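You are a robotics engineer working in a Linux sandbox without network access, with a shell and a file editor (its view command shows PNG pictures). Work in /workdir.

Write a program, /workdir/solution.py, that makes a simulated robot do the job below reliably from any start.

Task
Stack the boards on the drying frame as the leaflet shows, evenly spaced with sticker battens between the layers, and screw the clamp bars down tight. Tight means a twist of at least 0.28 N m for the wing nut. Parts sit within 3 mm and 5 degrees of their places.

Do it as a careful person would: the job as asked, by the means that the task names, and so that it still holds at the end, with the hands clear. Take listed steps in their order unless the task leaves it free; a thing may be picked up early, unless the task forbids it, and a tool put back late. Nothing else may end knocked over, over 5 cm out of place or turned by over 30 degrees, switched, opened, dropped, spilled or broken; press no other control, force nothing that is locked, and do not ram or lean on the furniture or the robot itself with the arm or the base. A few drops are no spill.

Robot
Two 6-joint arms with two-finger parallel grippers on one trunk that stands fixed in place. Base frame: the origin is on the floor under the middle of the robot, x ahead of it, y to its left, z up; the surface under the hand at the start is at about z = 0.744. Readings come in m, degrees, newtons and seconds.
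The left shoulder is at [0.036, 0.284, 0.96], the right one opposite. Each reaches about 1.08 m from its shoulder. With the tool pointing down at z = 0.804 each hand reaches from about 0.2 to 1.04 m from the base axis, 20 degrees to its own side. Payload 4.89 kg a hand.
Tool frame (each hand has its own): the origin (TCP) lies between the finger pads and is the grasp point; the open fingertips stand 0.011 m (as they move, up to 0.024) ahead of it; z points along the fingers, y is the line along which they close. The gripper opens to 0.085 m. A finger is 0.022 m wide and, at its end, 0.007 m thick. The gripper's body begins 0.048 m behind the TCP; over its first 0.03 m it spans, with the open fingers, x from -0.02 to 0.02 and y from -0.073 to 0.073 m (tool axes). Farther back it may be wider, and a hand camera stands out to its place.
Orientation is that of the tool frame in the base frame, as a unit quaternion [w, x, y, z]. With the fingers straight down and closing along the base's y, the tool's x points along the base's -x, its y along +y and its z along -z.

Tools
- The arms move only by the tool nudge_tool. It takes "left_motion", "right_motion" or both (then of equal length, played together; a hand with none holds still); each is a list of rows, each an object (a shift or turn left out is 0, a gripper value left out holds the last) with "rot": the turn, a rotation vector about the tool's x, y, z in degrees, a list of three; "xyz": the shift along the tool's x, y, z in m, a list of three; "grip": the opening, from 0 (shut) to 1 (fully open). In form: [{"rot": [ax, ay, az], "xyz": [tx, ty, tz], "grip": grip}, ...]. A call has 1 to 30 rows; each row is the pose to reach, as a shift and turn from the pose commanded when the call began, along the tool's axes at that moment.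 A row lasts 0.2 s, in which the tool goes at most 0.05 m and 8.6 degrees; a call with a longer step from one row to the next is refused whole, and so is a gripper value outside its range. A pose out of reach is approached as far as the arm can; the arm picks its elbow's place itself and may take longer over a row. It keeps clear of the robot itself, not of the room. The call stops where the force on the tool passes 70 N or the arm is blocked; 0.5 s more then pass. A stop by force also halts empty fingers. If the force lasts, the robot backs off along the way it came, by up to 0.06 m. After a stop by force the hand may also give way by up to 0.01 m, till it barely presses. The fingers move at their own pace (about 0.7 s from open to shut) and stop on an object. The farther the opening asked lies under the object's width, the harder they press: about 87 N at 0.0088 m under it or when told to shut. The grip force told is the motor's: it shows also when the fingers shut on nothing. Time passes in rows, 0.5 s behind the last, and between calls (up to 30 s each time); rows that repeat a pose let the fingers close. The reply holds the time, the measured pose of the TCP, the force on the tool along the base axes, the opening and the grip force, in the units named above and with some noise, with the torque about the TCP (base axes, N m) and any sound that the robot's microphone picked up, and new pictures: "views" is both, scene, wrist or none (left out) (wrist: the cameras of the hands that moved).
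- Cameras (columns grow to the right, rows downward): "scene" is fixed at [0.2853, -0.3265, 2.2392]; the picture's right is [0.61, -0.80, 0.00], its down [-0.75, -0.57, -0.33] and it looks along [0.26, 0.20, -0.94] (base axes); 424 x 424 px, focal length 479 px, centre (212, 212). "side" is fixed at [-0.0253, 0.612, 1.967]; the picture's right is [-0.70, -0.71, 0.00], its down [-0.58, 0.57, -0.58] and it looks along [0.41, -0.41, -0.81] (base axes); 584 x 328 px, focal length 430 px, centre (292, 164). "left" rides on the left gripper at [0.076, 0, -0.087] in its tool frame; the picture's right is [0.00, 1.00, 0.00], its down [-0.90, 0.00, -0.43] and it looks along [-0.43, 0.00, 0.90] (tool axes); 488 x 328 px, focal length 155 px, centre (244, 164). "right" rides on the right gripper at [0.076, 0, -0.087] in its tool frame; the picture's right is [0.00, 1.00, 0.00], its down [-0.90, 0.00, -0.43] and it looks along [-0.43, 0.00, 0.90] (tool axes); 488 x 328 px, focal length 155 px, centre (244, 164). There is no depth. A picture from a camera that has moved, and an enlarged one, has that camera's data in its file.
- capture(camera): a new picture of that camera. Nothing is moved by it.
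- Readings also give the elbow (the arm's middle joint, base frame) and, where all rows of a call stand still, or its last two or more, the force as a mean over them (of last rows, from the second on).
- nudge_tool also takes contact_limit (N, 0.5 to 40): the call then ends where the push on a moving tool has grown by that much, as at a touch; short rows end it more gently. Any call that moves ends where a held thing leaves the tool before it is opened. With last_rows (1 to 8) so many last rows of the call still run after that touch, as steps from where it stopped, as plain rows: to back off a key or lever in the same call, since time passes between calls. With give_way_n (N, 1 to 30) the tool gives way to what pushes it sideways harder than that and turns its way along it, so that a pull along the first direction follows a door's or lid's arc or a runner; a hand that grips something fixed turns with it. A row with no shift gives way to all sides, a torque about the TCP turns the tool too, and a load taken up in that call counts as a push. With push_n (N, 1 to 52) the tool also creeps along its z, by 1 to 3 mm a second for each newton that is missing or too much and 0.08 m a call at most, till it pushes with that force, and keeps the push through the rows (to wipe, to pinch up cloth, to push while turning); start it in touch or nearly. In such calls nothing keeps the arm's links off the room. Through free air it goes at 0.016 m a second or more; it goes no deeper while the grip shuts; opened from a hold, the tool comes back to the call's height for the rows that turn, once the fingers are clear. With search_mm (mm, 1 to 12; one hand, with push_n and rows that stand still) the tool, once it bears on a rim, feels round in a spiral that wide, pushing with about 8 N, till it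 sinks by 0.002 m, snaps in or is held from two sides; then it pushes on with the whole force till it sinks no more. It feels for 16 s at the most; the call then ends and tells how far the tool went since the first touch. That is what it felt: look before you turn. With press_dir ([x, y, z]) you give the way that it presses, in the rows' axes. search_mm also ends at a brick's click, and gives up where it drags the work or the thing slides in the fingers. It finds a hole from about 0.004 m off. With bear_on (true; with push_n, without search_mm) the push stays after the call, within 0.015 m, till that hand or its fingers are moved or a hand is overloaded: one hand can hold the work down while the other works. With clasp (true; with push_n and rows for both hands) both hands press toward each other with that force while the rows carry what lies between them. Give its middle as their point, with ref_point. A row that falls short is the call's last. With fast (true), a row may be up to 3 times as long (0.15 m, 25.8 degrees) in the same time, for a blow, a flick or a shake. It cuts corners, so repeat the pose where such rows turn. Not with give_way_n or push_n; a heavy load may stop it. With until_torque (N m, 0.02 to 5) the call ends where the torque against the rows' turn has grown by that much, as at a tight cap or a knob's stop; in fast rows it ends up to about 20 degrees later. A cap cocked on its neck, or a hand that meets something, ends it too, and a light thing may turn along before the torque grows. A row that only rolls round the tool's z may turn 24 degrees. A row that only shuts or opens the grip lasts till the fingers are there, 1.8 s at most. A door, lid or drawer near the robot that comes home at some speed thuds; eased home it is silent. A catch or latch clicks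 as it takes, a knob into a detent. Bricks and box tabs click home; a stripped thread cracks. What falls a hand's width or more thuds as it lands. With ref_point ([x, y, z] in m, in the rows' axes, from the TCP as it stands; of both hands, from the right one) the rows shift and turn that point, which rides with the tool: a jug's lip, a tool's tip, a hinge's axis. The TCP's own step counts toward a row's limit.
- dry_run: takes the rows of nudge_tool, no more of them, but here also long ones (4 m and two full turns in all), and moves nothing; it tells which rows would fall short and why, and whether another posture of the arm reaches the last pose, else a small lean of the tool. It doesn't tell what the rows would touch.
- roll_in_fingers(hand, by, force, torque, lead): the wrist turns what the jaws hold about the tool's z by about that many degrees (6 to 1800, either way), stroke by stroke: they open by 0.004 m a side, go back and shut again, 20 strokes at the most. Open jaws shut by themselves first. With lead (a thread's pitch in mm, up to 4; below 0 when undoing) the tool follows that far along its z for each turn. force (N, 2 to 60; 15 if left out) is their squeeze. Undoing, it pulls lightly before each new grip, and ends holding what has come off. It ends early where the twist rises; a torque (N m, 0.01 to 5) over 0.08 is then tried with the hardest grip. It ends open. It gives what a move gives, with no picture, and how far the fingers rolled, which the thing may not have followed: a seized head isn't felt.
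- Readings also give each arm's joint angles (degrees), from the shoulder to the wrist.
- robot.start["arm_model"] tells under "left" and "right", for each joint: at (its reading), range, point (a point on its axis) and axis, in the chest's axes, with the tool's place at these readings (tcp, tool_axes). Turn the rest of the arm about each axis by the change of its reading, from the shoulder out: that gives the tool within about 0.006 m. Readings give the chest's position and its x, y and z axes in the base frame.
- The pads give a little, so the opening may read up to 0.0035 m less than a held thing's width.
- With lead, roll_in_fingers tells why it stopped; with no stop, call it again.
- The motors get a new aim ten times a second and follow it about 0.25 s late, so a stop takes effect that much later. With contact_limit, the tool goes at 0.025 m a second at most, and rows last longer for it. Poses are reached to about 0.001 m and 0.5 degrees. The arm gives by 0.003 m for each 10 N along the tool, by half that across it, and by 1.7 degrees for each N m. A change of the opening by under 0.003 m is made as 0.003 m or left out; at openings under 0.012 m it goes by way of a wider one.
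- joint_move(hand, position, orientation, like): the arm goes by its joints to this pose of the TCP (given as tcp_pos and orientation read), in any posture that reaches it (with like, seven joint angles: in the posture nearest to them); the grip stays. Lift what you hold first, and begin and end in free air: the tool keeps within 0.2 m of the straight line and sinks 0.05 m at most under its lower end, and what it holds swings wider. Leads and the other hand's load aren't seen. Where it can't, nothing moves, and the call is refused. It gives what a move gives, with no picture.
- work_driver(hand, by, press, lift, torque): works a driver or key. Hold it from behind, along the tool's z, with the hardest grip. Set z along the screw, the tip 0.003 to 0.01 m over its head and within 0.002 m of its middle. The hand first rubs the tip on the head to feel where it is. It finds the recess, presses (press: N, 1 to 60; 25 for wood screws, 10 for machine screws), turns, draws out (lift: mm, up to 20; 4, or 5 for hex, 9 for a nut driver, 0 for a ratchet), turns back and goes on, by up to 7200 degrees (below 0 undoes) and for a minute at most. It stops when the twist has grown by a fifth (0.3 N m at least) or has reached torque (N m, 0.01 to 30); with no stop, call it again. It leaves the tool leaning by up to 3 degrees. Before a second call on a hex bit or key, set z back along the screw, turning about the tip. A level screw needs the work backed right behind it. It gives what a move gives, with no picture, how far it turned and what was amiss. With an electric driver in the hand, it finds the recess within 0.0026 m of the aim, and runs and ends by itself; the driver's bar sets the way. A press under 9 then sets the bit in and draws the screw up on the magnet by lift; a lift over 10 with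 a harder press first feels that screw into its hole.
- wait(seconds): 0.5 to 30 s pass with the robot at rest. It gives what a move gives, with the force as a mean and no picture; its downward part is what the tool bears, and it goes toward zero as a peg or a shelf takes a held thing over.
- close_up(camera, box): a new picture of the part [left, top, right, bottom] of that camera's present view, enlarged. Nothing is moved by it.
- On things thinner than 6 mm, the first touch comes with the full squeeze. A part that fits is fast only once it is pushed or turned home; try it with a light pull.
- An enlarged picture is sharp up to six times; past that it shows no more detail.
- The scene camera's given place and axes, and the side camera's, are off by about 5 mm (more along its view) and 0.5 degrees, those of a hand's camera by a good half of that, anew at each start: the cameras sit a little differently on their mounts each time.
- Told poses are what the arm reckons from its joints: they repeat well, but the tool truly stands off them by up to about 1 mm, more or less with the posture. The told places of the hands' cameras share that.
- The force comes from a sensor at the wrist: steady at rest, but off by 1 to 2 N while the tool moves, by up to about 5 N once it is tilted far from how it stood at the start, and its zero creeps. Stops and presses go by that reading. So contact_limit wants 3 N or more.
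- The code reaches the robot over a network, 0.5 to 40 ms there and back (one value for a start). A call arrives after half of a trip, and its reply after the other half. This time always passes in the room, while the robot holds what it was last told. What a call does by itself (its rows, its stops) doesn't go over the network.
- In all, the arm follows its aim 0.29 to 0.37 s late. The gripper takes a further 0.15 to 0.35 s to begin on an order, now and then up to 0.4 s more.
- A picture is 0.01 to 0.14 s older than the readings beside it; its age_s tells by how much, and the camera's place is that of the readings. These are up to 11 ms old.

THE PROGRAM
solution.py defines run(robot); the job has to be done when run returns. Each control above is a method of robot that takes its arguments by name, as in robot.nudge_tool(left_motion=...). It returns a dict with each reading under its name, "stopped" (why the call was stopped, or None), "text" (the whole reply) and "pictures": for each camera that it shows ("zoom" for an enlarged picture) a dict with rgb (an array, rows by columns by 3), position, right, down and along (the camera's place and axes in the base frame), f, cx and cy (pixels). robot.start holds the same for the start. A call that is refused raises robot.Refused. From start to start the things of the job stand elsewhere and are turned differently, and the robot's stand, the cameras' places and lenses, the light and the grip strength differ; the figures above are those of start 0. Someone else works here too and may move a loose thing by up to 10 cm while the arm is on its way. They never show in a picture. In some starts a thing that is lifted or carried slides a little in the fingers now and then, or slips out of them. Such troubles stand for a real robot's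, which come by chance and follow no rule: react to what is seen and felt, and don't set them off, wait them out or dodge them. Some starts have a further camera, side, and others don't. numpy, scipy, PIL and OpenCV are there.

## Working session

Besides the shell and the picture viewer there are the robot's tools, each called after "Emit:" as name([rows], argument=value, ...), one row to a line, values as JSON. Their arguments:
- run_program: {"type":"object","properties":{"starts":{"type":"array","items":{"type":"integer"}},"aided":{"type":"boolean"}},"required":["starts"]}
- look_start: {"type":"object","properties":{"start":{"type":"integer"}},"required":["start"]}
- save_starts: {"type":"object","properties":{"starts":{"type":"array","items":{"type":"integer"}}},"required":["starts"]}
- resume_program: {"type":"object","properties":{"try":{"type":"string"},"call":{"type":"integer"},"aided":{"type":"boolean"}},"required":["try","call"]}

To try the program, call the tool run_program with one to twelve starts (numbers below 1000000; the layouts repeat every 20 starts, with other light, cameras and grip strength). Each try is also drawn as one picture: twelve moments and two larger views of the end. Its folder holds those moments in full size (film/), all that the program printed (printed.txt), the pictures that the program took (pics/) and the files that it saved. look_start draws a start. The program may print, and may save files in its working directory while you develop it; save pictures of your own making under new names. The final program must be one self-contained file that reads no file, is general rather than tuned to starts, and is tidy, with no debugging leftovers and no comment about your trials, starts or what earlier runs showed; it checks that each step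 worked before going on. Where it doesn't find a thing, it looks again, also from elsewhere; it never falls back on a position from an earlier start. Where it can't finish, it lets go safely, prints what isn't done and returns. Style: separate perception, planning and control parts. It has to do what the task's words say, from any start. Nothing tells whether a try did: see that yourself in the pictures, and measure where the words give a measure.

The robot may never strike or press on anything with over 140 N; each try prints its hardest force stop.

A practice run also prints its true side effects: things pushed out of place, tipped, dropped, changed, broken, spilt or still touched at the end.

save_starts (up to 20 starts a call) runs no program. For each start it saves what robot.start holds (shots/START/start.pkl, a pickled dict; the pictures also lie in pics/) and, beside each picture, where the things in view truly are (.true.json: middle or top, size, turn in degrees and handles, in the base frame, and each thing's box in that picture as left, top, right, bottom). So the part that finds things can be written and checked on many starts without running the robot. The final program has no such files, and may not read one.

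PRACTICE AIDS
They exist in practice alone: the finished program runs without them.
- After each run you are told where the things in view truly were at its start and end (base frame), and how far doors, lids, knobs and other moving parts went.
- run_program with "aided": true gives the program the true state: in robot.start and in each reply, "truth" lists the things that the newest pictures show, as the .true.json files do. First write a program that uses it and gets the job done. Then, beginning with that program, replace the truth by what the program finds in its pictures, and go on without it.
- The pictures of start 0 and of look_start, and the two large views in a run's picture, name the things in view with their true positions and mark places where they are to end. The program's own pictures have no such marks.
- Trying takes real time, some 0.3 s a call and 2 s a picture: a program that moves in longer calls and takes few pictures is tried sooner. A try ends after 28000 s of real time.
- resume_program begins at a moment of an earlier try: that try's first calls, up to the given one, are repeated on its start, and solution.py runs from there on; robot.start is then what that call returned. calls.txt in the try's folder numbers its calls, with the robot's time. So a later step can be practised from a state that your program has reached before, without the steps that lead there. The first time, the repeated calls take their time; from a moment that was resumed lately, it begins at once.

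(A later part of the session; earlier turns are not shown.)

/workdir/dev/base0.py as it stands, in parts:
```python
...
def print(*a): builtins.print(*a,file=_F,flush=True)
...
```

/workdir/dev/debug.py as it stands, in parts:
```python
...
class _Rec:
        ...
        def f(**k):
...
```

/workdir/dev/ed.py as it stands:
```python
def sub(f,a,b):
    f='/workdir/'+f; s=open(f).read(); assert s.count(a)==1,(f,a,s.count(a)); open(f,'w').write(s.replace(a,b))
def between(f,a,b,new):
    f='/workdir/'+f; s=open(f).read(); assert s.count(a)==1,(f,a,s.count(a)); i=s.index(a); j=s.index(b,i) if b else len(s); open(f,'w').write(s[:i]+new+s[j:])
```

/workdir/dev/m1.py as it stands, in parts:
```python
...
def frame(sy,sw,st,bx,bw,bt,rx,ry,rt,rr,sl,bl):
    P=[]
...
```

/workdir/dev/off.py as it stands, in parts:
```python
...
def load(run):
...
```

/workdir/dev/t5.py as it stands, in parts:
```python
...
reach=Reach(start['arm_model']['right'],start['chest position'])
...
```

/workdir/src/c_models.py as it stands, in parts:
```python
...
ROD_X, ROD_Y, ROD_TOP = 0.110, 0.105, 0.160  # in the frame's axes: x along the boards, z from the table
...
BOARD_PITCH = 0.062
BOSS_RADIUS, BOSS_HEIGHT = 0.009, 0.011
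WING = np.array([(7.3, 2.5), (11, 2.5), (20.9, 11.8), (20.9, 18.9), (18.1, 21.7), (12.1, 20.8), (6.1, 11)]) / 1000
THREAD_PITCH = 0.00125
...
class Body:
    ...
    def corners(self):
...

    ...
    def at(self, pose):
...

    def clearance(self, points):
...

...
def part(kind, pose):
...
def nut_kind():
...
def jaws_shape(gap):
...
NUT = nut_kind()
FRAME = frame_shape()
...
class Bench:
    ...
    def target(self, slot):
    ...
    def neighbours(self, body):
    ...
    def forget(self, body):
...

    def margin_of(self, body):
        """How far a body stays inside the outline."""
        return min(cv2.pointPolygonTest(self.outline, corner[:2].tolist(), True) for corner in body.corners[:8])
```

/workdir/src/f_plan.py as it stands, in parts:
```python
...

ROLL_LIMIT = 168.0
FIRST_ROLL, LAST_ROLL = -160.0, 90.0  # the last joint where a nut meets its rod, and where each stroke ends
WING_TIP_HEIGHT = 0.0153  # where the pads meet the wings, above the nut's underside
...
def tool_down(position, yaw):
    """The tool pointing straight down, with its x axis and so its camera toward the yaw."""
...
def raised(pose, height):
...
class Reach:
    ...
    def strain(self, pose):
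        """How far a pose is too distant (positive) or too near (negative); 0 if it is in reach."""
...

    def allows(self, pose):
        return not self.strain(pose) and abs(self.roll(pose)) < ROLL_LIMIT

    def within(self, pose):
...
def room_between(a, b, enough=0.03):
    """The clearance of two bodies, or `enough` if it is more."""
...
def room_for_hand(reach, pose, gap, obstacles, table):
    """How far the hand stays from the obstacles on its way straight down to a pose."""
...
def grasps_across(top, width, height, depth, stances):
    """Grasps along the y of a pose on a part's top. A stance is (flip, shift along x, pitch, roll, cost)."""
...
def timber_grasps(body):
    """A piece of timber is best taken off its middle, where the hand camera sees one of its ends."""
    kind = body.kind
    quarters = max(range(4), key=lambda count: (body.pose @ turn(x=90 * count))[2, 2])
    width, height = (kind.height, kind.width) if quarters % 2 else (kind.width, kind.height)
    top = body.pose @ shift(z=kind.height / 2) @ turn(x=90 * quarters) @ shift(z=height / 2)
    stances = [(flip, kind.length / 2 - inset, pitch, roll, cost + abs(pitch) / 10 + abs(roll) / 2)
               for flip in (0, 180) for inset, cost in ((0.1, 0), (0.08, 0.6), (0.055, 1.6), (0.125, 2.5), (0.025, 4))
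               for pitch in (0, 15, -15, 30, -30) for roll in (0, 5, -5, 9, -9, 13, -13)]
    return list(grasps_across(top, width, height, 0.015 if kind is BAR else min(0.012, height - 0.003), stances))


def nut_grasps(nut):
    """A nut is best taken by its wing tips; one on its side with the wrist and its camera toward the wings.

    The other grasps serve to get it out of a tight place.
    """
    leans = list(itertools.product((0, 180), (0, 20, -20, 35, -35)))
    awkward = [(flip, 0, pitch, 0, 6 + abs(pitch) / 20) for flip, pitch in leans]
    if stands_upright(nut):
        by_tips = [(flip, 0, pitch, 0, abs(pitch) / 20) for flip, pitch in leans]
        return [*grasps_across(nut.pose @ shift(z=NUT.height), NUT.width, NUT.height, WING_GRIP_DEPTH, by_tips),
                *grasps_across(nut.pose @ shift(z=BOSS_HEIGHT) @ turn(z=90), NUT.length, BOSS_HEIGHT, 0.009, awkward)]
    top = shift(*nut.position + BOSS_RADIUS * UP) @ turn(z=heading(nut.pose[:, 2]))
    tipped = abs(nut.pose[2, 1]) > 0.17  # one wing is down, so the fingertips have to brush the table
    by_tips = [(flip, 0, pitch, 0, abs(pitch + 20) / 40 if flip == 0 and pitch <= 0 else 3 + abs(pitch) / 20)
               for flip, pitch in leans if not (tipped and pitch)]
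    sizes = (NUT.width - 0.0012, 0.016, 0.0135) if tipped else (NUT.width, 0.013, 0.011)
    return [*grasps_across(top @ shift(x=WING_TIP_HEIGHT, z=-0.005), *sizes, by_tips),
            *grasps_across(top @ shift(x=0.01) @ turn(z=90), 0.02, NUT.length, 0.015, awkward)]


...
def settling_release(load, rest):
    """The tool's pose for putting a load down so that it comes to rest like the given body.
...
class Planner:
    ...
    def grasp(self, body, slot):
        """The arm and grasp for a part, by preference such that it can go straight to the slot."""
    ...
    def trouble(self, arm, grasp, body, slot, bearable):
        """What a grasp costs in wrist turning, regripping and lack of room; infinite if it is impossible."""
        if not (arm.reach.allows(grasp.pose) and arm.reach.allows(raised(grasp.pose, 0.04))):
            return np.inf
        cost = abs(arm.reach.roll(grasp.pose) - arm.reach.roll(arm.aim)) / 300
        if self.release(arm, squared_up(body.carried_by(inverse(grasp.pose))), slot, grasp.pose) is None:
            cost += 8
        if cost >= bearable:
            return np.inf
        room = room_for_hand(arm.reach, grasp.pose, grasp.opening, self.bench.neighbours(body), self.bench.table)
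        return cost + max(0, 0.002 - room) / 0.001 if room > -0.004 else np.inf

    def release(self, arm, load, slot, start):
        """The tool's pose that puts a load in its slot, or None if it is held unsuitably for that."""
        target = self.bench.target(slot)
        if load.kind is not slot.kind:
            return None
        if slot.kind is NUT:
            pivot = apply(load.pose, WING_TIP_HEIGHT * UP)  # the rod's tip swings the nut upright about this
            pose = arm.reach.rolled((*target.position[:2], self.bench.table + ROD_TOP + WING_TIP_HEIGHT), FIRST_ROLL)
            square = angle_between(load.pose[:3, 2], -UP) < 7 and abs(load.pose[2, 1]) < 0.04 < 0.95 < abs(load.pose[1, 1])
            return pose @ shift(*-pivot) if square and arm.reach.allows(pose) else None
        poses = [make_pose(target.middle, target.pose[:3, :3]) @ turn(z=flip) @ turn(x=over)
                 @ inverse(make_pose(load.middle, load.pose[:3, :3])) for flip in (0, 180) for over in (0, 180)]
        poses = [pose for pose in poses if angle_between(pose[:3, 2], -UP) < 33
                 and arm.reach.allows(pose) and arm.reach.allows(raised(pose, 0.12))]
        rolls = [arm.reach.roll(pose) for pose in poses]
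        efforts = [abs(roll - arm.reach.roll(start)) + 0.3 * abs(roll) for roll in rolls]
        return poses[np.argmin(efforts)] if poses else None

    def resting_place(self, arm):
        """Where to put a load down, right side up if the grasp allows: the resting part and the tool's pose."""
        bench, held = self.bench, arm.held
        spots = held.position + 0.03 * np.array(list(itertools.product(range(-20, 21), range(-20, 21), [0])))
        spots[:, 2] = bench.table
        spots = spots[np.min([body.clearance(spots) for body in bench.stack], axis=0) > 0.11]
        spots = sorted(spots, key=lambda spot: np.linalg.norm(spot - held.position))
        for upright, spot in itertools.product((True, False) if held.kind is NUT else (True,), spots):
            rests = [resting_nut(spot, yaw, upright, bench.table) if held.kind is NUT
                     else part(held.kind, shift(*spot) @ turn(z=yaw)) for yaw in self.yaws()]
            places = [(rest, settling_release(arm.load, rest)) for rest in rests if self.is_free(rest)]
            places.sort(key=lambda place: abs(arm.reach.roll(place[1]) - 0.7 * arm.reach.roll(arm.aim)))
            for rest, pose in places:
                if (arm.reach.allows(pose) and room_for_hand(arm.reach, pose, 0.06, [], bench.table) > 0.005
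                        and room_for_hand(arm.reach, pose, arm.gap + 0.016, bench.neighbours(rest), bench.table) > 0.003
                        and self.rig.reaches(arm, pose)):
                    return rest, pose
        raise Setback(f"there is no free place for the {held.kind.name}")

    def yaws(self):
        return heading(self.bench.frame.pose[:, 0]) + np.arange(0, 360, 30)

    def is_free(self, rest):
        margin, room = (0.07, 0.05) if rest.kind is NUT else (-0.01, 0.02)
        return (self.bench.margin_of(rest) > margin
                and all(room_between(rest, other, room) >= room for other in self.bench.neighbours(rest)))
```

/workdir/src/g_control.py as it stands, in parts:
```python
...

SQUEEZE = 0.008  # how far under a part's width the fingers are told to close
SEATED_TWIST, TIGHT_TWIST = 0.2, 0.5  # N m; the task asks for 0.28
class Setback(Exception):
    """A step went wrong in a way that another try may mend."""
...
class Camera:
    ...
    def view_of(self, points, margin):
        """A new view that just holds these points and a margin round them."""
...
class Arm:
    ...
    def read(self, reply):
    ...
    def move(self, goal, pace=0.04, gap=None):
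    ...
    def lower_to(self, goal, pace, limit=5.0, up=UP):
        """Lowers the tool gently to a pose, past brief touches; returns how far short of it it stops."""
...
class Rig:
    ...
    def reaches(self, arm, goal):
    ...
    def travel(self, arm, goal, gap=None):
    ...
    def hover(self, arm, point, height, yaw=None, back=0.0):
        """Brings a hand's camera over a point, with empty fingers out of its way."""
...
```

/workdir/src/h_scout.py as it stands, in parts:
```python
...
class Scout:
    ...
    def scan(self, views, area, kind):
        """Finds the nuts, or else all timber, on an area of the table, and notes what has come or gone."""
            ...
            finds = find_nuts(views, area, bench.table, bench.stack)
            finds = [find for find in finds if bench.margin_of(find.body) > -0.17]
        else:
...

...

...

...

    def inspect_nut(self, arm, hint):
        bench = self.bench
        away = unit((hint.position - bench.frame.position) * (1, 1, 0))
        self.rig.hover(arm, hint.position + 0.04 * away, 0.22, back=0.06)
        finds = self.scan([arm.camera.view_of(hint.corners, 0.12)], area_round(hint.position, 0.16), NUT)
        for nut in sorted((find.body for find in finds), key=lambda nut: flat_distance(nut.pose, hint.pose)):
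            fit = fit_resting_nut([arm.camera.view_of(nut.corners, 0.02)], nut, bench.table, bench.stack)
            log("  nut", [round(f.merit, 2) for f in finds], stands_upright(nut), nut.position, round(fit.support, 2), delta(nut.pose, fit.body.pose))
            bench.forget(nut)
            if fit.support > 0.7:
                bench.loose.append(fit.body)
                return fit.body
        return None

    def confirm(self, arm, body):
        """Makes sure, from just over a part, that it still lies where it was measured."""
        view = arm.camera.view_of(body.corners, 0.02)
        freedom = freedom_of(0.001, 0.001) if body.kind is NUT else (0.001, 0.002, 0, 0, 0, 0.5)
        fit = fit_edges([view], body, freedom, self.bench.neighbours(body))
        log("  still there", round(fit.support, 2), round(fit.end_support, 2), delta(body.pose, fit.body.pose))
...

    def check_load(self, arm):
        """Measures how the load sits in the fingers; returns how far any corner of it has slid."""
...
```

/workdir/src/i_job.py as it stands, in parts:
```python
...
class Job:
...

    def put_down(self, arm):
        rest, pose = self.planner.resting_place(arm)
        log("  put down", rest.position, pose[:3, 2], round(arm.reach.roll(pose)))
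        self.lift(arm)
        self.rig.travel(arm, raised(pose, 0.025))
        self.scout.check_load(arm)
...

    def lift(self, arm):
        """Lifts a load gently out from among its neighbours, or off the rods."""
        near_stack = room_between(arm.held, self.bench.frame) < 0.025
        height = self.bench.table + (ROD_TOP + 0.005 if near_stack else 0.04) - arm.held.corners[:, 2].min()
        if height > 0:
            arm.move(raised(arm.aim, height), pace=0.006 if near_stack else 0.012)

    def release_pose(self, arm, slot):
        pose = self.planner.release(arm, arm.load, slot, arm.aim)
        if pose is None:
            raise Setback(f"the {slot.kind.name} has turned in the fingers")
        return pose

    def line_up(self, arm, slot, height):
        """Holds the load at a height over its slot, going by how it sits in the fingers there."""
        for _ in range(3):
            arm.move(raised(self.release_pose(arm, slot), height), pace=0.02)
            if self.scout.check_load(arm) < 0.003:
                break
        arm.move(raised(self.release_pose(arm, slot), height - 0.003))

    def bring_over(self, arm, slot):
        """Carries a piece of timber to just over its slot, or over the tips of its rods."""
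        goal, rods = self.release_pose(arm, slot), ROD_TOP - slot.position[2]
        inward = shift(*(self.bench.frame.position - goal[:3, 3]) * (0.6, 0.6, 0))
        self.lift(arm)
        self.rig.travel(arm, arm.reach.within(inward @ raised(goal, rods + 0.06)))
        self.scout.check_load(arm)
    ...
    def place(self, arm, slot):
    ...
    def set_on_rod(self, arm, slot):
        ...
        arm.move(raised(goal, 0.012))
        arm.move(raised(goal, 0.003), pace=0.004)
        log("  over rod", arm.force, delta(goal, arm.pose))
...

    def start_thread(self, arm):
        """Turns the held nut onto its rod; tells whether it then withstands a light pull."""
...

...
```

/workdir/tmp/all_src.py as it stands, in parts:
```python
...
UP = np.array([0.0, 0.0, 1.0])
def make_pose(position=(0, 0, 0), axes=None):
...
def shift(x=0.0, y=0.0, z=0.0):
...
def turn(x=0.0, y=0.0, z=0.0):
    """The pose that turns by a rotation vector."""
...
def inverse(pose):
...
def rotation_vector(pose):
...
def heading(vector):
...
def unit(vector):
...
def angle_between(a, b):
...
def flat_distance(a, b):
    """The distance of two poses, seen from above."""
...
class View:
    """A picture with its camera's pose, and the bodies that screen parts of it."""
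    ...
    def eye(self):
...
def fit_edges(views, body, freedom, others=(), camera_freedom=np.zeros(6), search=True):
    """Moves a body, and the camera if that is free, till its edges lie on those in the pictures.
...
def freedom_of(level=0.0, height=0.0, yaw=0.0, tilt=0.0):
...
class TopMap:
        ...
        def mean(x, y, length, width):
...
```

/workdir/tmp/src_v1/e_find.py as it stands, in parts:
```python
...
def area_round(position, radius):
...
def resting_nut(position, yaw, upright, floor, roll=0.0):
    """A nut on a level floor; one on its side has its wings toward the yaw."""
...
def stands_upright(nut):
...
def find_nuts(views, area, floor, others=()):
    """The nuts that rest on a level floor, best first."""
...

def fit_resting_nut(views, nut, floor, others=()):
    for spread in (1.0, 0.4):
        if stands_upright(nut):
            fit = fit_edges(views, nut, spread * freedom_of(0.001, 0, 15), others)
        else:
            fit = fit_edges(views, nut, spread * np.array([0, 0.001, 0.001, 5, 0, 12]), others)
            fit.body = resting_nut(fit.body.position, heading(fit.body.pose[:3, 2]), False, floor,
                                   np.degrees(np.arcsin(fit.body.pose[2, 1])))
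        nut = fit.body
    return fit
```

```bash
cd /workdir; grep -v "stops so far" runs/023_start1/out.txt | cut -c1-220 | awk '/SLOT (9|10|11|12)/{p=1} p' | head -5;  grep -n "SETBACK\|GIVEUP\|  grasp" runs/023_start1/out.txt | cut -c1-200 | head -40; for s in 0 4 5; do grep "  grasp" runs/023_start$s/out.txt | head -15 | cut -c1-150; done
```

```text
6:[41 83s]   grasp 0.02 left [ 0.05   -0.      0.0282] [ 0.  0. -1.] 0.056 room 0.0075 roll 115
17:[66 124s]   grasp 0.63 right [0.05   0.     0.0282] [ 0.  0. -1.] 0.056 room 0.0038 roll 96
31:[111 210s]   grasp 3.79 left [0.0988 0.     0.0275] [ 0.0094 -0.2586 -0.9659] 0.056 room 0.0034 roll 167
37:[123 236s] SETBACK stopped in row 7 (left hand): the force on the tool passed its limit at 106 N (the readings are from after the stop); the commanded pose is now the measured one [0.5408 0.2518 0.
127:[223 426s] GIVEUP no dark board was found that the fingers can get at
[43 88s]   grasp 0.03 left [0.05   0.     0.0282] [ 0.  0. -1.] 0.056 room 0.0091 roll 84
[72 130s]   grasp 4.16 right [-0.05   -0.      0.0282] [-0. -0. -1.] 0.049 room -0.0013 roll -117
[98 172s]   grasp 0.13 left [0.05   0.     0.0282] [ 0.  0. -1.] 0.056 room 0.0019 roll 92
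[128 218s]   grasp 1.28 right [-0.025  -0.      0.0271] [-0. -0. -1.] 0.031 room 0.0015 roll -105
[155 257s]   grasp 0.01 right [0.025  0.     0.0271] [ 0.  0. -1.] 0.038 room 0.0031 roll 76
[182 305s]   grasp 0.02 left [0.05   0.     0.0282] [ 0.  0. -1.] 0.056 room 0.0039 roll 90
[206 338s]   grasp 0.02 left [0.05   0.     0.0282] [ 0.  0. -1.] 0.056 room 0.0125 roll 85
[230 371s]   grasp 0.01 left [0.05   0.     0.0282] [ 0. -0. -1.] 0.056 room 0.025 roll 95
[259 414s]   grasp 0.01 right [-0.025  -0.      0.0271] [-0. -0. -1.] 0.038 room 0.0068 roll -110
[284 452s]   grasp 0.01 right [ 0.025  -0.      0.0271] [ 0.  0. -1.] 0.038 room 0.0094 roll 80
[310 485s]   grasp 1.28 right [-0.05    0.      0.0282] [-0. -0. -1.] 0.049 room 0.0018 roll -80
[333 512s]   grasp 0.02 right [-0.05    0.      0.0282] [-0. -0. -1.] 0.056 room 0.025 roll -117
[359 553s]   grasp 0.02 left [0.05   0.     0.0282] [ 0.  0. -1.] 0.056 room 0.025 roll 91
[387 587s]   grasp 0.01 left [0.05   0.     0.0282] [ 0.  0. -1.] 0.056 room 0.025 roll 88
[414 630s]   grasp 0.01 right [-0.025   0.      0.0304] [-0. -0. -1.] 0.046 room 0.0118 roll -106
[43 89s]   grasp 0.02 left [ 0.05   -0.      0.0282] [ 0. -0. -1.] 0.056 room 0.0186 roll 115
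[67 122s]   grasp 0.49 left [0.05   0.     0.0282] [ 0. -0. -1.] 0.056 room 0.0015 roll 106
[94 166s]   grasp 0.03 right [-0.05    0.      0.0282] [-0.  0. -1.] 0.056 room 0.0125 roll -103
[123 201s]   grasp 2.55 right [-0.025   0.      0.0271] [-0.  0. -1.] 0.031 room 0.0003 roll -88
[152 241s]   grasp 2.9 right [-0.025   0.      0.0271] [-0.  0. -1.] 0.031 room -0.0001 roll -84
[180 293s]   grasp 2.51 left [0.05   0.0019 0.0281] [ 0.0846 -0.0211 -0.9962] 0.056 room 0.0051 roll 97
[204 326s]   grasp 0.01 left [0.05   0.     0.0282] [ 0. -0. -1.] 0.056 room 0.0131 roll 113
[228 363s]   grasp 0.02 left [0.05   0.     0.0282] [ 0. -0. -1.] 0.056 room 0.0032 roll 118
[257 409s]   grasp 0.01 right [-0.025   0.      0.0271] [-0.  0. -1.] 0.038 room 0.0104 roll -87
[283 448s]   grasp 0.01 right [-0.025   0.      0.0271] [-0.  0. -1.] 0.038 room 0.025 roll -89
[310 496s]   grasp 0.01 left [0.05   0.     0.0282] [ 0. -0. -1.] 0.056 room 0.025 roll 109
[339 540s]   grasp 0.02 right [-0.05    0.      0.0282] [-0.  0. -1.] 0.056 room 0.025 roll -88
[368 587s]   grasp 0.01 left [0.05   0.     0.0282] [ 0. -0. -1.] 0.056 room 0.025 roll 104
[397 631s]   grasp 0.01 right [-0.025   0.      0.0304] [-0.  0. -1.] 0.046 room 0.025 roll -84
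[423 668s]   grasp 0.01 right [-0.025  -0.      0.0304] [-0.  0. -1.] 0.046 room 0.025 roll -101
[44 89s]   grasp 0.63 left [-0.05    0.      0.0282] [-0. -0. -1.] 0.056 room 0.01 roll -110
[69 128s]   grasp 1.78 left [0.05   0.     0.0282] [ 0.  0. -1.] 0.049 room 0.0016 roll 85
[96 174s]   grasp 0.02 right [-0.05    0.      0.0282] [-0. -0. -1.] 0.056 room 0.0224 roll -134
[105 184s]   grasp 0.01 right [-0.05    0.      0.0282] [-0. -0. -1.] 0.056 room 0.0192 roll -142
[132 219s]   grasp 2.48 right [-0.025   0.      0.0271] [-0. -0. -1.] 0.031 room 0.0003 roll -109
[160 261s]   grasp 3.23 right [0.025  0.     0.0271] [ 0.  0. -1.] 0.031 room -0.0004 roll 76
[205 331s]   grasp 0.02 left [0.05   0.     0.0282] [ 0.  0. -1.] 0.056 room 0.0155 roll 85
[232 367s]   grasp 2.05 left [0.05   0.     0.0282] [ 0.  0. -1.] 0.049 room 0.0008 roll 84
[256 400s]   grasp 0.01 left [0.05   0.     0.0282] [ 0.  0. -1.] 0.056 room 0.011 roll 95
[286 446s]   grasp 0.01 right [-0.025  -0.      0.0271] [-0. -0. -1.] 0.038 room 0.0044 roll -111
[312 486s]   grasp 0.01 right [0.025  0.     0.0271] [ 0.  0. -1.] 0.038 room 0.0066 roll 67
[339 534s]   grasp 0.02 left [ 0.05   -0.      0.0282] [ 0.  0. -1.] 0.056 room 0.025 roll 86
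[365 572s]   grasp 0.02 left [0.05   0.     0.0282] [ 0.  0. -1.] 0.056 room 0.025 roll 91
[392 614s]   grasp 0.02 right [-0.05    0.      0.0282] [-0. -0. -1.] 0.056 room 0.025 roll -122
[420 648s]   grasp 0.54 right [-0.025   0.      0.0304] [-0. -0. -1.] 0.046 room 0.0015 roll -100
```

```bash
cd /workdir; python3 - <<'E'
import pickle,numpy as np
S,R=pickle.load(open('runs/023_start5/rec.pkl','rb'))
for i in range(477,487):
    n,k,r=R[i]
    print(i+1,n,r.get('right_joint angles'),r.get('right_tcp_pos'),[l[:200] for l in r['text'].split('\n') if not l.startswith(('left_','right_','chest','clock'))])
E
grep -v "stops so far" runs/023_start1/out.txt | cut -c1-200 | sed -n 28,48p; grep -h SETBACK runs/023_start[045]/out.txt | cut -c1-120 | head -30
```

```text
478 dry_run None None ['every row is in reach']
479 nudge_tool [29.7, 25.7, 0.0, 128.2, 174.0, 89.2, -1.9] [0.4562, -0.0365, 0.7981] ["right joints allow a turn about the tool's z of: [170.0, -170.0]"]
480 nudge_tool [40.8, 80.3, 0.0, 12.8, 45.6, 67.7, 18.5] [0.452, 0.2169, 0.7854] ["right joints allow a turn about the tool's z of: [150.0, -190.0]"]
481 close_up None None ['5.29 times; it has an f, cx and cy of its own']
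482 nudge_tool [40.9, 81.6, 0.0, 11.8, 45.8, 68.1, 19.0] [0.4525, 0.2167, 0.7736] ["right joints allow a turn about the tool's z of: [150.0, -190.0]"]
483 nudge_tool [40.8, 80.3, 0.0, 16.1, 49.3, 67.7, 19.2] [0.4525, 0.2163, 0.7629] ["right joints allow a turn about the tool's z of: [150.0, -190.0]", "stopped in row 8 (right hand): the force on the tool changed by as much as was asked; the commanded pose now lies on the row's line, as far along as the tool got"]
484 nudge_tool [40.8, 80.3, 0.0, 16.0, 49.3, 67.7, 19.2] [0.4525, 0.2163, 0.7629] ["right joints allow a turn about the tool's z of: [150.0, -190.0]", "stopped in row 3 (right hand): the force on the tool changed by as much as was asked; the commanded pose now lies on the row's line, as far along as the tool got"]
485 nudge_tool [40.8, 80.3, 0.0, 16.0, 49.3, 67.7, 19.2] [0.4525, 0.2163, 0.7629] ["right joints allow a turn about the tool's z of: [150.0, -190.0]"]
486 nudge_tool [40.4, 86.7, 0.0, 1.3, 41.1, 68.0, 19.0] [0.4633, 0.2179, 0.7718] ['right hand out of reach, approached as far as the arm can: row 2 (row 2: joint 3 at its end (1 is at the shoulder); short by 0.005 m and 0.0 degrees)', "right joints allow a turn about the tool's z of: [150.0, -190.0]"]
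487 nudge_tool [-32.5, 16.0, 0.0, 77.6, 74.3, 92.6, -33.5] [0.5674, -0.5966, 1.083] ["right joints allow a turn about the tool's z of: [200.0, -140.0]"]
[108 210s]   inspect dark board [0.2478 0.4727 0.7409] -> [0.2476 0.4726 0.7409] 92.1 0.38 True
[109 210s]     ~ left hand would fall short: row 30 (row 30: the arm would meet the robot's body; short by 0.015 m and 0.0 degrees; no clear posture reaches the last pose from here; it does with the t
[110 210s]     ~ left hand would fall short: row 30 (row 30: the arm would meet the robot's body; short by 0.015 m and 0.0 degrees; no clear posture reaches the last pose from here; it does with the t
[111 210s]   grasp 3.79 left [0.0988 0.     0.0275] [ 0.0094 -0.2586 -0.9659] 0.056 room 0.0034 roll 167
[113 219s]   still there 1.0 1.0 [-0.4  0.   0. ]mm [0.   0.   0.06]deg
[117 226s]   load 0.99 0.99 [-1.2 -0.2  0.3]mm [0.02 0.49 0.03]deg gap 0.0419
[120 232s]   load 0.76 0.85 [7.5 0.3 5.5]mm [-1.42 -8.88  0.93]deg gap 0.0419
[121 232s]   frame 0.87 [-0.  -0.4  0. ]mm [0.   0.   0.08]deg
[123 236s] SETBACK stopped in row 7 (left hand): the force on the tool passed its limit at 106 N (the readings are from after the stop); the commanded pose is now the measured one [0.5408 0.2518 0.878
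[124 236s]   put down [0.7289 0.1884 0.7409] [ 0.0108 -0.3927 -0.9196] 94
[127 241s]   load 0.47 0.47 [ 4.3 -0.5 -0.3]mm [-0.22 -1.04 -0.64]deg gap 0.0422
[130 245s]   down 0.0172 [-0.1 -0.8 -0.3]
[132 248s] SLOT 2 dark board
[135 252s]   inspect dark board [0.7289 0.1884 0.7409] -> [0.7213 0.1789 0.7409] 90.3 0.2 False
[137 254s]   inspect dark board [0.7213 0.1789 0.7409] -> [0.7209 0.179  0.7409] 90.2 0.2 False
[139 257s]   inspect dark board [0.7209 0.179  0.7409] -> [0.7209 0.1792 0.7409] 90.2 0.2 False
[141 259s]   inspect dark board [0.7209 0.1792 0.7409] -> [0.721  0.1792 0.7409] 90.2 0.2 False
[148 279s]   inspect dark board [0.622  0.1185 0.7409] -> [0.6172 0.0944 0.7409] 124.5 0.13 False
[150 281s]   inspect dark board [0.6172 0.0944 0.7409] -> [0.5645 0.0598 0.7409] 125.1 0.2 False
[154 287s]   inspect dark board [0.5645 0.0598 0.7409] -> [0.7403 0.1859 0.7409] 98.2 0.16 False
[156 291s]   inspect dark board [0.7378 0.1789 0.7409] -> [0.7202 0.1796 0.7409] 89.9 0.2 False
[716 1170s] SETBACK the fingers did not close on the wing nut [0.4715 0.2321 0.7694]
[723 1185s] SETBACK the wing nut is no longer where it was [0.4682 0.2338 0.8106]
[733 1206s] SETBACK the fingers did not close on the wing nut [0.4625 0.2332 0.7702]
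[591 998s] SETBACK the fingers did not close on the wing nut [ 0.4951 -0.2586  0.7581]
[601 1012s] SETBACK the fingers did not close on the wing nut [ 0.4974 -0.2584  0.7607]
[98 178s] SETBACK the dark board is no longer where it was [ 0.4954 -0.4846  0.8013]
[486 743s] SETBACK a pose was out of reach [0.4633 0.2179 0.7718]
[578 925s] SETBACK the fingers did not close on the wing nut [ 0.561  -0.3133  0.7598]
[588 947s] SETBACK the fingers did not close on the wing nut [ 0.5581 -0.3135  0.7622]
[778 1311s] SETBACK the fingers did not close on the wing nut [ 0.5474 -0.3164  0.7604]
```

```bash
cd /workdir; grep calibrated runs/023_start0/out.txt; cat > dev/rv.py <<'E'
exec(open('/workdir/dev/off.py').read())
import re
def log(*a): print(*a)
def delta(a,b):
    d=inverse(a)@b; return f'{np.round(d[:3,3]*1000,1)}mm {np.round(rotation_vector(d),2)}deg'
class Run:
    def __init__(s,name):
        s.dir=f'/workdir/runs/{name}'; s.S,s.R=pickle.load(open(s.dir+'/rec.pkl','rb')); s.out=open(s.dir+'/out.txt').read().split('\n')
        F=sorted(glob.glob(s.dir+'/pics/*_zoom.png'),key=lambda f:int(f.split('/')[-1].split('_')[0]))
        idx=[i+1 for i,r in enumerate(s.R) if r[0]=='close_up' and not isinstance(r[2],str)]
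        s.F=dict(zip(idx,F[-len(idx):])); s.corr={'scene':np.eye(4)}
        for l in s.out:
            if 'calibrated' in l:
                a=[np.array(x.split(),float) for x in re.findall(r'\[([-\d\. e]+)\]',l)]
                s.corr[l.split()[3]]=shift(*a[1])@turn(*a[2]); s.table=a[0][2]
                s.frame=Body(FRAME,shift(*a[0])@turn(z=float(re.findall(r'\] (-?[\d\.]+) \[',l)[0])))
    def tool(s,call,h=None):
        n,k,r=s.R[call-1]; h=h or k['camera']
        while f'{h}_tcp_pos' not in r: call-=1; r=s.R[call-1][2]
        w,x,y,z=r[f'{h}_orientation']; return make_pose(r[f'{h}_tcp_pos'],Rotation.from_quat([x,y,z,w]).as_matrix()),r[f'{h}_finger_gap']
    def view(s,call):
        n,k,r=s.R[call-1]; p=dict(r['pictures']['zoom']); p['rgb']=cv2.imread(s.F[call])[:,:,::-1]; h=k['camera']; sc=[]
        if h!='scene': t,g=s.tool(call); sc=[Body(jaws_shape(round(g,3)),t)]
        return View(p,s.corr[h],sc)
    def lines(s,pat): return [(int(l[1:].split()[0]),l) for l in s.out if re.search(pat,l)]
E
cat > dev/t8.py <<'E'
exec(open('/workdir/dev/rv.py').read())
cases=[]
for n in (0,4,5):
    r=Run(f'023_start{n}'); L=r.lines(r'  nut \[|  load')
    for (c,l),(c2,l2) in zip(L,L[1:]):
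        if 'True' in l and 'load' in l2:
            t,g=r.tool(c2); h=r.R[c2-1][1]['camera']; t0,_=r.tool(c2-2,h)
            z=t0[2,3]-r.table
            cases.append((r.view(c2),t,z))
W0=WING.copy()
for name,sx,sz,R in (('now',1,1,0.009),('x',1.01,1,0.009),('xz',1.01,1.01,0.009),('xR',1.01,1,0.0091),('x2',1.014,1,0.009)):
    WING=W0*(sx,sz); BOSS_RADIUS=R; K=nut_kind(); o=[]
    for v,t,z in cases:
        b=part(K,t@shift(z=z)@turn(x=180))
        for _ in range(2): f=fit_edges([v],b,np.array((0.002,0.0003,0.002,1,6,3))); b=f.body
        l=inverse(t)@b.pose; o.append([l[0,3]*1e3,(l[2,3]-z)*1e3,np.degrees(l[0,2]),f.support])
    print(name,np.mean(o,0),np.std(o,0))
E
python3 dev/t8.py
```

```text
[19 32s] calibrated right 0.8730596976938169 [ 0.6546 -0.0401  0.7441] 96.48316650043736 [ 0.0004 -0.0001  0.0042] [0.3325 0.087  0.2123]
[34 63s] calibrated left 0.8900481810370608 [ 0.6544 -0.0405  0.7436] 96.37812477356383 [ 0.0016  0.0024 -0.0035] [-0.0691  0.3745  0.1734]
now [ 0.295 -1.131  0.637  0.96 ] [0.32  0.367 0.2   0.023]
x [ 0.193 -0.984  0.542  0.957] [0.319 0.343 0.23  0.024]
xz [-0.005 -0.782  1.012  0.958] [0.33  0.352 0.21  0.024]
xR [-0.225 -0.346  0.37   0.96 ] [0.316 0.359 0.194 0.02 ]
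x2 [ 0.169 -0.95   0.513  0.952] [0.355 0.314 0.237 0.021]
```

```bash
cd /workdir; python3 - <<'E'
exec(open('dev/ed.py').read())
sub('src/c_models.py','BOSS_RADIUS, BOSS_HEIGHT = 0.009, 0.011','BOSS_RADIUS, BOSS_HEIGHT = 0.0091, 0.011')
sub('src/c_models.py','[(7.3, 2.5), (11, 2.5), (20.9, 11.8), (20.9, 18.9), (18.1, 21.7), (12.1, 20.8), (6.1, 11)]','[(7.4, 2.5), (11.1, 2.5), (21.1, 11.8), (21.1, 18.9), (18.3, 21.7), (12.2, 20.8), (6.2, 11)]')
between('src/e_find.py','def fit_resting_nut(',None,'''def fit_resting_nut(views, nut, floor, others=()):
    roll = np.degrees(np.arcsin(nut.pose[2, 1]))
    for spread in (1.0, 0.4):
        if stands_upright(nut):
            fit = fit_edges(views, nut, spread * freedom_of(0.001, 0, 15), others)
        else:
            fit = fit_edges(views, nut, spread * np.array([0, 0.001, 0.001, 5, 0, 0]), others)
            fit.body = resting_nut(fit.body.position, heading(fit.body.pose[:3, 2]), False, floor, roll)
        nut = fit.body
    return fit


def fit_rolled_nut(steep_view, slant_view, nut, floor, others):
    """A nut on its side may have rolled till a wing is down, which shows only in a slanting view."""
    fits = [fit_resting_nut([steep_view], nut.at(nut.pose @ turn(z=roll)), floor, others)
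            for roll in (0, 10, -10, 20, -20)]
    log("  rolls", [(round(f.support, 2), round(fit_edges([slant_view], f.body, freedom_of(0.001, 0.001), others).support, 2)) for f in fits])
    return max(fits, key=lambda fit: fit_edges([slant_view], fit.body, freedom_of(0.001, 0.001), others).support)
''')
E
cat > dev/t9.py <<'E'
exec(open('/workdir/dev/rv.py').read())
for n in (0,4,5):
    r=Run(f'023_start{n}'); L=r.lines(r'  nut \[|still there')
    for (c,l),(c2,l2) in zip(L,L[1:]):
        if 'False' in l and 'still' in l2:
            p=np.array(re.findall(r'False \[([^\]]+)\]',l)[0].split(),float)
            v=r.view(c); F=find_nuts([v],area_round(p,0.06),r.table)
            f0=min(F,key=lambda f:np.linalg.norm(f.body.position-p))
            f=fit_rolled_nut(v,r.view(c2),f0.body,r.table,[])
            print(n,c,round(f0.merit,2),np.degrees(np.arcsin(f.body.pose[2,1])).round())
E
python3 dev/t9.py 2>&1 | sed 's/np.float64//g'
```

```text
  rolls [((0.99), (0.94)), ((0.86), (0.57)), ((0.89), (0.67)), ((0.55), (0.53)), ((0.97), (0.55))]
0 464 0.83 0.0
  rolls [((1.0), (0.94)), ((1.0), (0.64)), ((1.0), (0.63)), ((0.69), (0.59)), ((0.65), (0.58))]
0 541 0.86 0.0
  rolls [((0.93), (0.96)), ((0.87), (0.67)), ((0.97), (0.65)), ((0.9), (0.54)), ((0.64), (0.56))]
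0 619 0.74 0.0
  rolls [((0.99), (0.96)), ((0.97), (0.77)), ((0.93), (0.81)), ((0.66), (0.73)), ((0.72), (0.72))]
0 691 0.83 0.0
  rolls [((0.88), (0.46)), ((0.79), (0.4)), ((0.83), (0.62)), ((0.66), (0.39)), ((0.96), (0.95))]
0 710 0.76 -20.0
  rolls [((0.85), (0.44)), ((0.78), (0.37)), ((0.91), (0.56)), ((0.64), (0.37)), ((0.96), (0.95))]
0 720 0.75 -20.0
  rolls [((0.93), (0.47)), ((0.82), (0.43)), ((0.87), (0.65)), ((0.63), (0.41)), ((0.97), (0.93))]
0 727 0.77 -20.0
  rolls [((0.98), (0.94)), ((0.99), (0.58)), ((0.95), (0.62)), ((0.56), (0.51)), ((0.94), (0.51))]
4 448 0.73 0.0
  rolls [((1.0), (0.93)), ((1.0), (0.79)), ((0.95), (0.75)), ((0.84), (0.7)), ((0.69), (0.7))]
4 566 0.79 0.0
  rolls [((0.89), (0.67)), ((0.95), (0.74)), ((0.81), (0.58)), ((1.0), (0.89)), ((0.77), (0.5))]
4 585 0.73 20.0
  rolls [((0.97), (0.65)), ((0.95), (0.67)), ((0.81), (0.53)), ((0.99), (0.87)), ((0.67), (0.46))]
4 595 0.78 20.0
  rolls [((0.97), (0.91)), ((0.96), (0.66)), ((0.96), (0.66)), ((0.67), (0.56)), ((0.74), (0.59))]
4 607 0.76 0.0
  rolls [((1.0), (0.95)), ((1.0), (0.67)), ((0.99), (0.69)), ((0.83), (0.6)), ((0.62), (0.65))]
5 470 0.87 0.0
  rolls [((0.99), (0.97)), ((0.92), (0.63)), ((0.91), (0.58)), ((0.83), (0.62)), ((0.67), (0.65))]
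5 552 0.81 0.0
  rolls [((0.87), (0.53)), ((0.91), (0.6)), ((0.86), (0.45)), ((0.99), (0.96)), ((0.68), (0.42))]
5 572 0.66 20.0
  rolls [((0.96), (0.49)), ((0.9), (0.59)), ((0.92), (0.42)), ((0.96), (0.93)), ((0.63), (0.39))]
5 582 0.67 20.0
  rolls [((0.98), (0.97)), ((0.97), (0.68)), ((0.89), (0.73)), ((0.84), (0.58)), ((0.72), (0.66))]
5 592 0.79 0.0
  rolls [((0.98), (0.98)), ((0.84), (0.53)), ((0.91), (0.54)), ((0.61), (0.52)), ((0.96), (0.51))]
5 700 0.82 0.0
  rolls [((0.95), (0.54)), ((0.9), (0.73)), ((0.89), (0.47)), ((0.96), (0.95)), ((0.64), (0.41))]
5 772 0.75 20.0
```

```bash
cd /workdir; python3 - <<'E'
exec(open('dev/ed.py').read())
P='src/f_plan.py'
sub(P,'''    def allows(self, pose):
        return not self.strain(pose) and abs(self.roll(pose)) < ROLL_LIMIT
''','''    def allows(self, pose, headroom=0.04):
        """Whether the tool gets to a pose, and away from it upward and backward."""
        return all(not self.strain(near) and abs(self.roll(near)) < ROLL_LIMIT
                   for near in (pose, raised(pose, headroom), pose @ shift(z=-0.035)))
''')
sub(P,'ROLL_LIMIT = 168.0','ROLL_LIMIT = 171.0')
between(P,'    stances = [(flip, kind.length / 2 - inset','    return list(grasps_across(top, width','''    spots = [(kind.length / 2 - inset, cost)
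             for inset, cost in ((0.1, 0), (0.08, 0.5), (0.055, 1), (0.025, 1.5), (0.125, 2.5))]
    spots = [(along, cost + 4000 * max(along - 0.05, 0) ** 2) for along, cost in spots]  # held far out, it sags
    stances = [(flip, along, pitch, roll, cost + abs(pitch) / 10 + abs(roll) / 2)
               for flip in (0, 180) for along, cost in spots
               for pitch in (0, 15, -15, 28, -28) for roll in (0, 5, -5, 9, -9, 13, -13)]
''')
sub(P,'> 0.17  # one wing','> 0.25  # one wing')
sub(P,'(NUT.width - 0.0012, 0.016, 0.0135)','(NUT.width - 0.0014, 0.017, 0.0143)')
sub(P,'if not (arm.reach.allows(grasp.pose) and arm.reach.allows(raised(grasp.pose, 0.04))):','if not arm.reach.allows(grasp.pose):')
between(P,'            square = angle_between','        rolls = [arm','''            square = (angle_between(load.pose[:3, 2], -UP) < 8
                      and abs(load.pose[2, 1]) < 0.04 and abs(load.pose[1, 1]) > 0.95)
            return pose @ shift(*-pivot) if square and arm.reach.allows(pose) else None
        poses = [make_pose(target.middle, target.pose[:3, :3]) @ turn(z=flip) @ turn(x=over)
                 @ inverse(make_pose(load.middle, load.pose[:3, :3])) for flip in (0, 180) for over in (0, 180)]
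        poses = [pose for pose in poses if angle_between(pose[:3, 2], -UP) < 36 and arm.reach.allows(pose, 0.12)
                 and room_for_hand(arm.reach, pose, load.kind.width, [self.bench.frame], self.bench.table) > 0]
''')
between(P,'    def resting_place(','    def yaws(','''    def resting_place(self, arm):
        """Where to put a load down, right side up if the grasp allows: the resting part and the tool's pose."""
        bench, held = self.bench, arm.held
        spots = held.position + 0.03 * np.array(list(itertools.product(range(-20, 21), range(-20, 21), [0])))
        spots[:, 2] = bench.table
        spots = spots[np.min([body.clearance(spots) for body in bench.stack], axis=0) > 0.11]
        spots = sorted((spot for spot in spots if bench.margin_of([spot]) > 0),
                       key=lambda spot: np.linalg.norm(spot - held.position))
        for upright, spot in itertools.product((True, False) if held.kind is NUT else (True,), spots):
            places = [(rest, settling_release(arm.load, rest)) for rest in self.rests(arm, spot, upright)]
            places.sort(key=lambda place: abs(arm.reach.roll(place[1]) - 0.7 * arm.reach.roll(arm.aim)))
            for rest, pose in places:
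                if (arm.reach.allows(pose) and room_for_hand(arm.reach, pose, 0.06, [], bench.table) > 0.005
                        and self.is_free(rest)
                        and room_for_hand(arm.reach, pose, arm.gap + 0.016, bench.neighbours(rest), bench.table) > 0.003
                        and self.rig.reaches(arm, pose)):
                    return rest, pose
        raise Setback(f"there is no free place for the {held.kind.name}")

    def rests(self, arm, spot, upright):
        """How the load could rest on a spot; a nut on its side only so that it can be stood up from there."""
        yaws = heading(self.bench.frame.pose[:, 0]) + np.arange(0, 360, 30)
        if arm.load.kind is not NUT:
            return [part(arm.load.kind, shift(*spot) @ turn(z=yaw)) for yaw in yaws]
        return [resting_nut(spot, yaw, upright, self.bench.table) for yaw in yaws
                if upright or abs(arm.reach.roll(tool_down(spot, yaw))) < 130]

''')
between(P,'    def yaws(','    def is_free','')
sub(P,'self.bench.margin_of(rest) > margin','self.bench.margin_of(rest.corners[:8]) > margin')
between('src/c_models.py','    def margin_of(',None,'''    def margin_of(self, points):
        """How far some points stay inside the outline."""
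        return min(cv2.pointPolygonTest(self.outline, point[:2].tolist(), True) for point in points)
''')
S='src/h_scout.py'
sub(S,'bench.margin_of(find.body) > -0.17','bench.margin_of([find.body.position]) > -0.16')
between(S,'    def inspect_nut(','    def confirm(','''    def inspect_nut(self, arm, hint):
        bench = self.bench
        away = unit((hint.position - bench.frame.position) * (1, 1, 0))
        self.rig.hover(arm, hint.position + 0.04 * away, 0.22, heading(away) + 90, back=0.06)
        finds = self.scan([arm.camera.view_of(hint.corners, 0.12)], area_round(hint.position, 0.16), NUT)
        for nut in sorted((find.body for find in finds), key=lambda nut: flat_distance(nut.pose, hint.pose)):
            bench.forget(nut)
            view = arm.camera.view_of(nut.corners, 0.02)
            fit = fit_resting_nut([view], nut, bench.table, bench.stack)
            if fit.support > 0.6 and not stands_upright(nut):
                self.rig.hover(arm, nut.position + 0.16 * away, 0.18, heading(away) + 90, back=0.04)
                fit = fit_rolled_nut(view, arm.camera.view_of(nut.corners, 0.02), fit.body, bench.table, bench.stack)
            log("  nut", [round(f.merit, 2) for f in finds], stands_upright(nut), nut.position, round(fit.support, 2), delta(nut.pose, fit.body.pose))
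            if fit.support > 0.7:
                bench.loose.append(fit.body)
                return fit.body
        return None

''')
sub('src/g_control.py','SQUEEZE = 0.008 ','SQUEEZE = 0.0095 ')
J='src/i_job.py'
between(J,'    def put_down(','        self.rig.travel(arm, raised(pose, 0.025))','''    def put_down(self, arm):
        self.lift(arm)
        rest, pose = self.planner.resting_place(arm)
        log("  put down", rest.position, pose[:3, 2], round(arm.reach.roll(pose)))
''')
between(J,'    def lift(','    def release_pose','''    def lift(self, arm):
        """Lifts a load gently out from among its neighbours, or off the rods; further if it sags."""
        for _ in range(3):
            near_stack = min(room_between(arm.held, body) for body in self.bench.stack) < 0.025
            height = self.bench.table + (ROD_TOP + 0.005 if near_stack else 0.04) - arm.held.corners[:, 2].min()
            if height < 0.004:
                break
            arm.move(raised(arm.aim, height), pace=0.006 if near_stack else 0.012)
            self.scout.check_load(arm)

''')
sub(J,'''            arm.move(raised(self.release_pose(arm, slot), height), pace=0.02)
''','''            if arm.lower_to(raised(self.release_pose(arm, slot), height), 0.005, limit=10) > 0.004:
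                self.scout.check_load(arm)
                raise Setback(f"something is in the {slot.kind.name}'s way")
''')
between(J,'        arm.move(raised(goal, 0.003), pace=0.004)','    def start_thread','''        for _ in range(3):
            arm.move(raised(goal, 0.003), pace=0.004)
            short = arm.lower_to(raised(goal, -0.006), 0.001, limit=4)
            log("  on rod", arm.force, delta(goal, arm.pose))
            self.scout.check_load(arm)
            log("  tilt", np.degrees(arm.held.pose[:3, 2] @ goal[:3, :2]))
            if angle_between(arm.held.pose[:3, 2], UP) < 2:
                return 0.001 < short < 0.006
            goal = shift(*-WING_TIP_HEIGHT * arm.held.pose[:2, 2]) @ goal  # its underside has swung toward the rod
        return False

''')
E
cat dev/t5.py | head -20; ls shots/0 shots/0/pics; python3 -c "
import json;d=json.load(open('/workdir/shots/0/pics/000_scene.true.json'));print(type(d),str(d)[:1500])"
```

```text
import sys; sys.path.insert(0,'/workdir')
from solution import *
import pickle
start,R=pickle.load(open('/workdir/runs/013_start2/rec.pkl','rb'))
reach=Reach(start['arm_model']['right'],start['chest position'])
table=0.7396
print(reach.tool_length,reach.wrist_link,reach.side_step, fingertip(0.042), fingertip(0.06))
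nut=resting_nut((0.484,-0.2),30,False,table)
for g in nut_grasps(nut):
    pose=nut.pose@g.hold
    wrist,housing=reach.wrist(pose),Body(HOUSING,pose)
    print('grasp',g.cost,pose[:3,2],pose[:3,0],wrist[:,2]-table,housing.corners[:,2].min()-table, Body(jaws_shape(g.opening),pose).corners[:,2].min()-table)
    load=squared_up(nut.at(inverse(g.hold)))
    for yaw in range(0,360,60):
        goal=standing_release(load,resting_nut((0.484,-0.2),yaw,True,table))
        wrist,housing=reach.wrist(goal),Body(HOUSING,goal)
        print('   ',yaw,goal[:3,2],goal[:3,0],wrist[:,2]-table,housing.corners[:,2].min()-table,Body(jaws_shape(0.06),goal).corners[:,2].min()-table, reach.roll(goal), reach.allows(goal))
shots/0:
pics
start.pkl

shots/0/pics:
000_left.json
000_left.png
000_left.true.json
000_right.json
000_right.png
000_right.true.json
000_scene.json
000_scene.png
000_scene.true.json
000_side.json
000_side.png
000_side.true.json
<class 'dict'> {'time_s': 0.0, 'things': [{'name': 'drying frame', 'centre': [0.654, -0.04, 0.824], 'size': [0.3, 0.25, 0.16], 'yaw': -84.0, 'tilt': 0, 'foot_top_z': [0.744, 0.904], 'box': [157, 165, 241, 279]}, {'name': 'dark board', 'centre': [0.386, 0.262, 0.753], 'size': [0.3, 0.042, 0.018], 'yaw': -79.0, 'tilt': 0, 'foot_top_z': [0.744, 0.762], 'box': [44, 210, 131, 262]}, {'name': 'dark board', 'centre': [0.67, 0.352, 0.753], 'size': [0.3, 0.042, 0.018], 'yaw': -80.0, 'tilt': 0, 'foot_top_z': [0.744, 0.762], 'box': [118, 147, 165, 181]}, {'name': 'dark board', 'centre': [0.496, -0.377, 0.753], 'size': [0.3, 0.042, 0.018], 'yaw': -81.0, 'tilt': 0, 'foot_top_z': [0.744, 0.762], 'box': [222, 300, 318, 361]}, {'name': 'sticker batten', 'centre': [0.627, -0.377, 0.751], 'size': [0.25, 0.024, 0.014], 'yaw': -86.0, 'tilt': 0, 'foot_top_z': [0.744, 0.758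], 'box': [307, 305, 331, 322]}, {'name': 'sticker batten', 'centre': [0.681, -0.371, 0.751], 'size': [0.25, 0.024, 0.014], 'yaw': -80.0, 'tilt': 0, 'foot_top_z': [0.744, 0.758], 'box': [320, 287, 341, 302]}, {'name': 'orange board', 'centre': [0.462, 0.275, 0.753], 'size': [0.3, 0.042, 0.018], 'yaw': -79.0, 'tilt': 0, 'foot_top_z': [0.744, 0.762], 'box': [57, 191, 143, 241]}, {'name': 'orange board', 'centre': [0.608, 0.308, 0.753], 'size': [0.3, 0.042, 0.018], 'yaw': -82.0, 'tilt': 0, 'foot_top_z': [0.744, 0.762], 'box': [83, 163, 163, 203]}, {'name': 'orange board', 'centre': [0.878, 0.271, 0.753], 'size': [0.3, 0.042, 0.018], 'yaw': -93.0,
```

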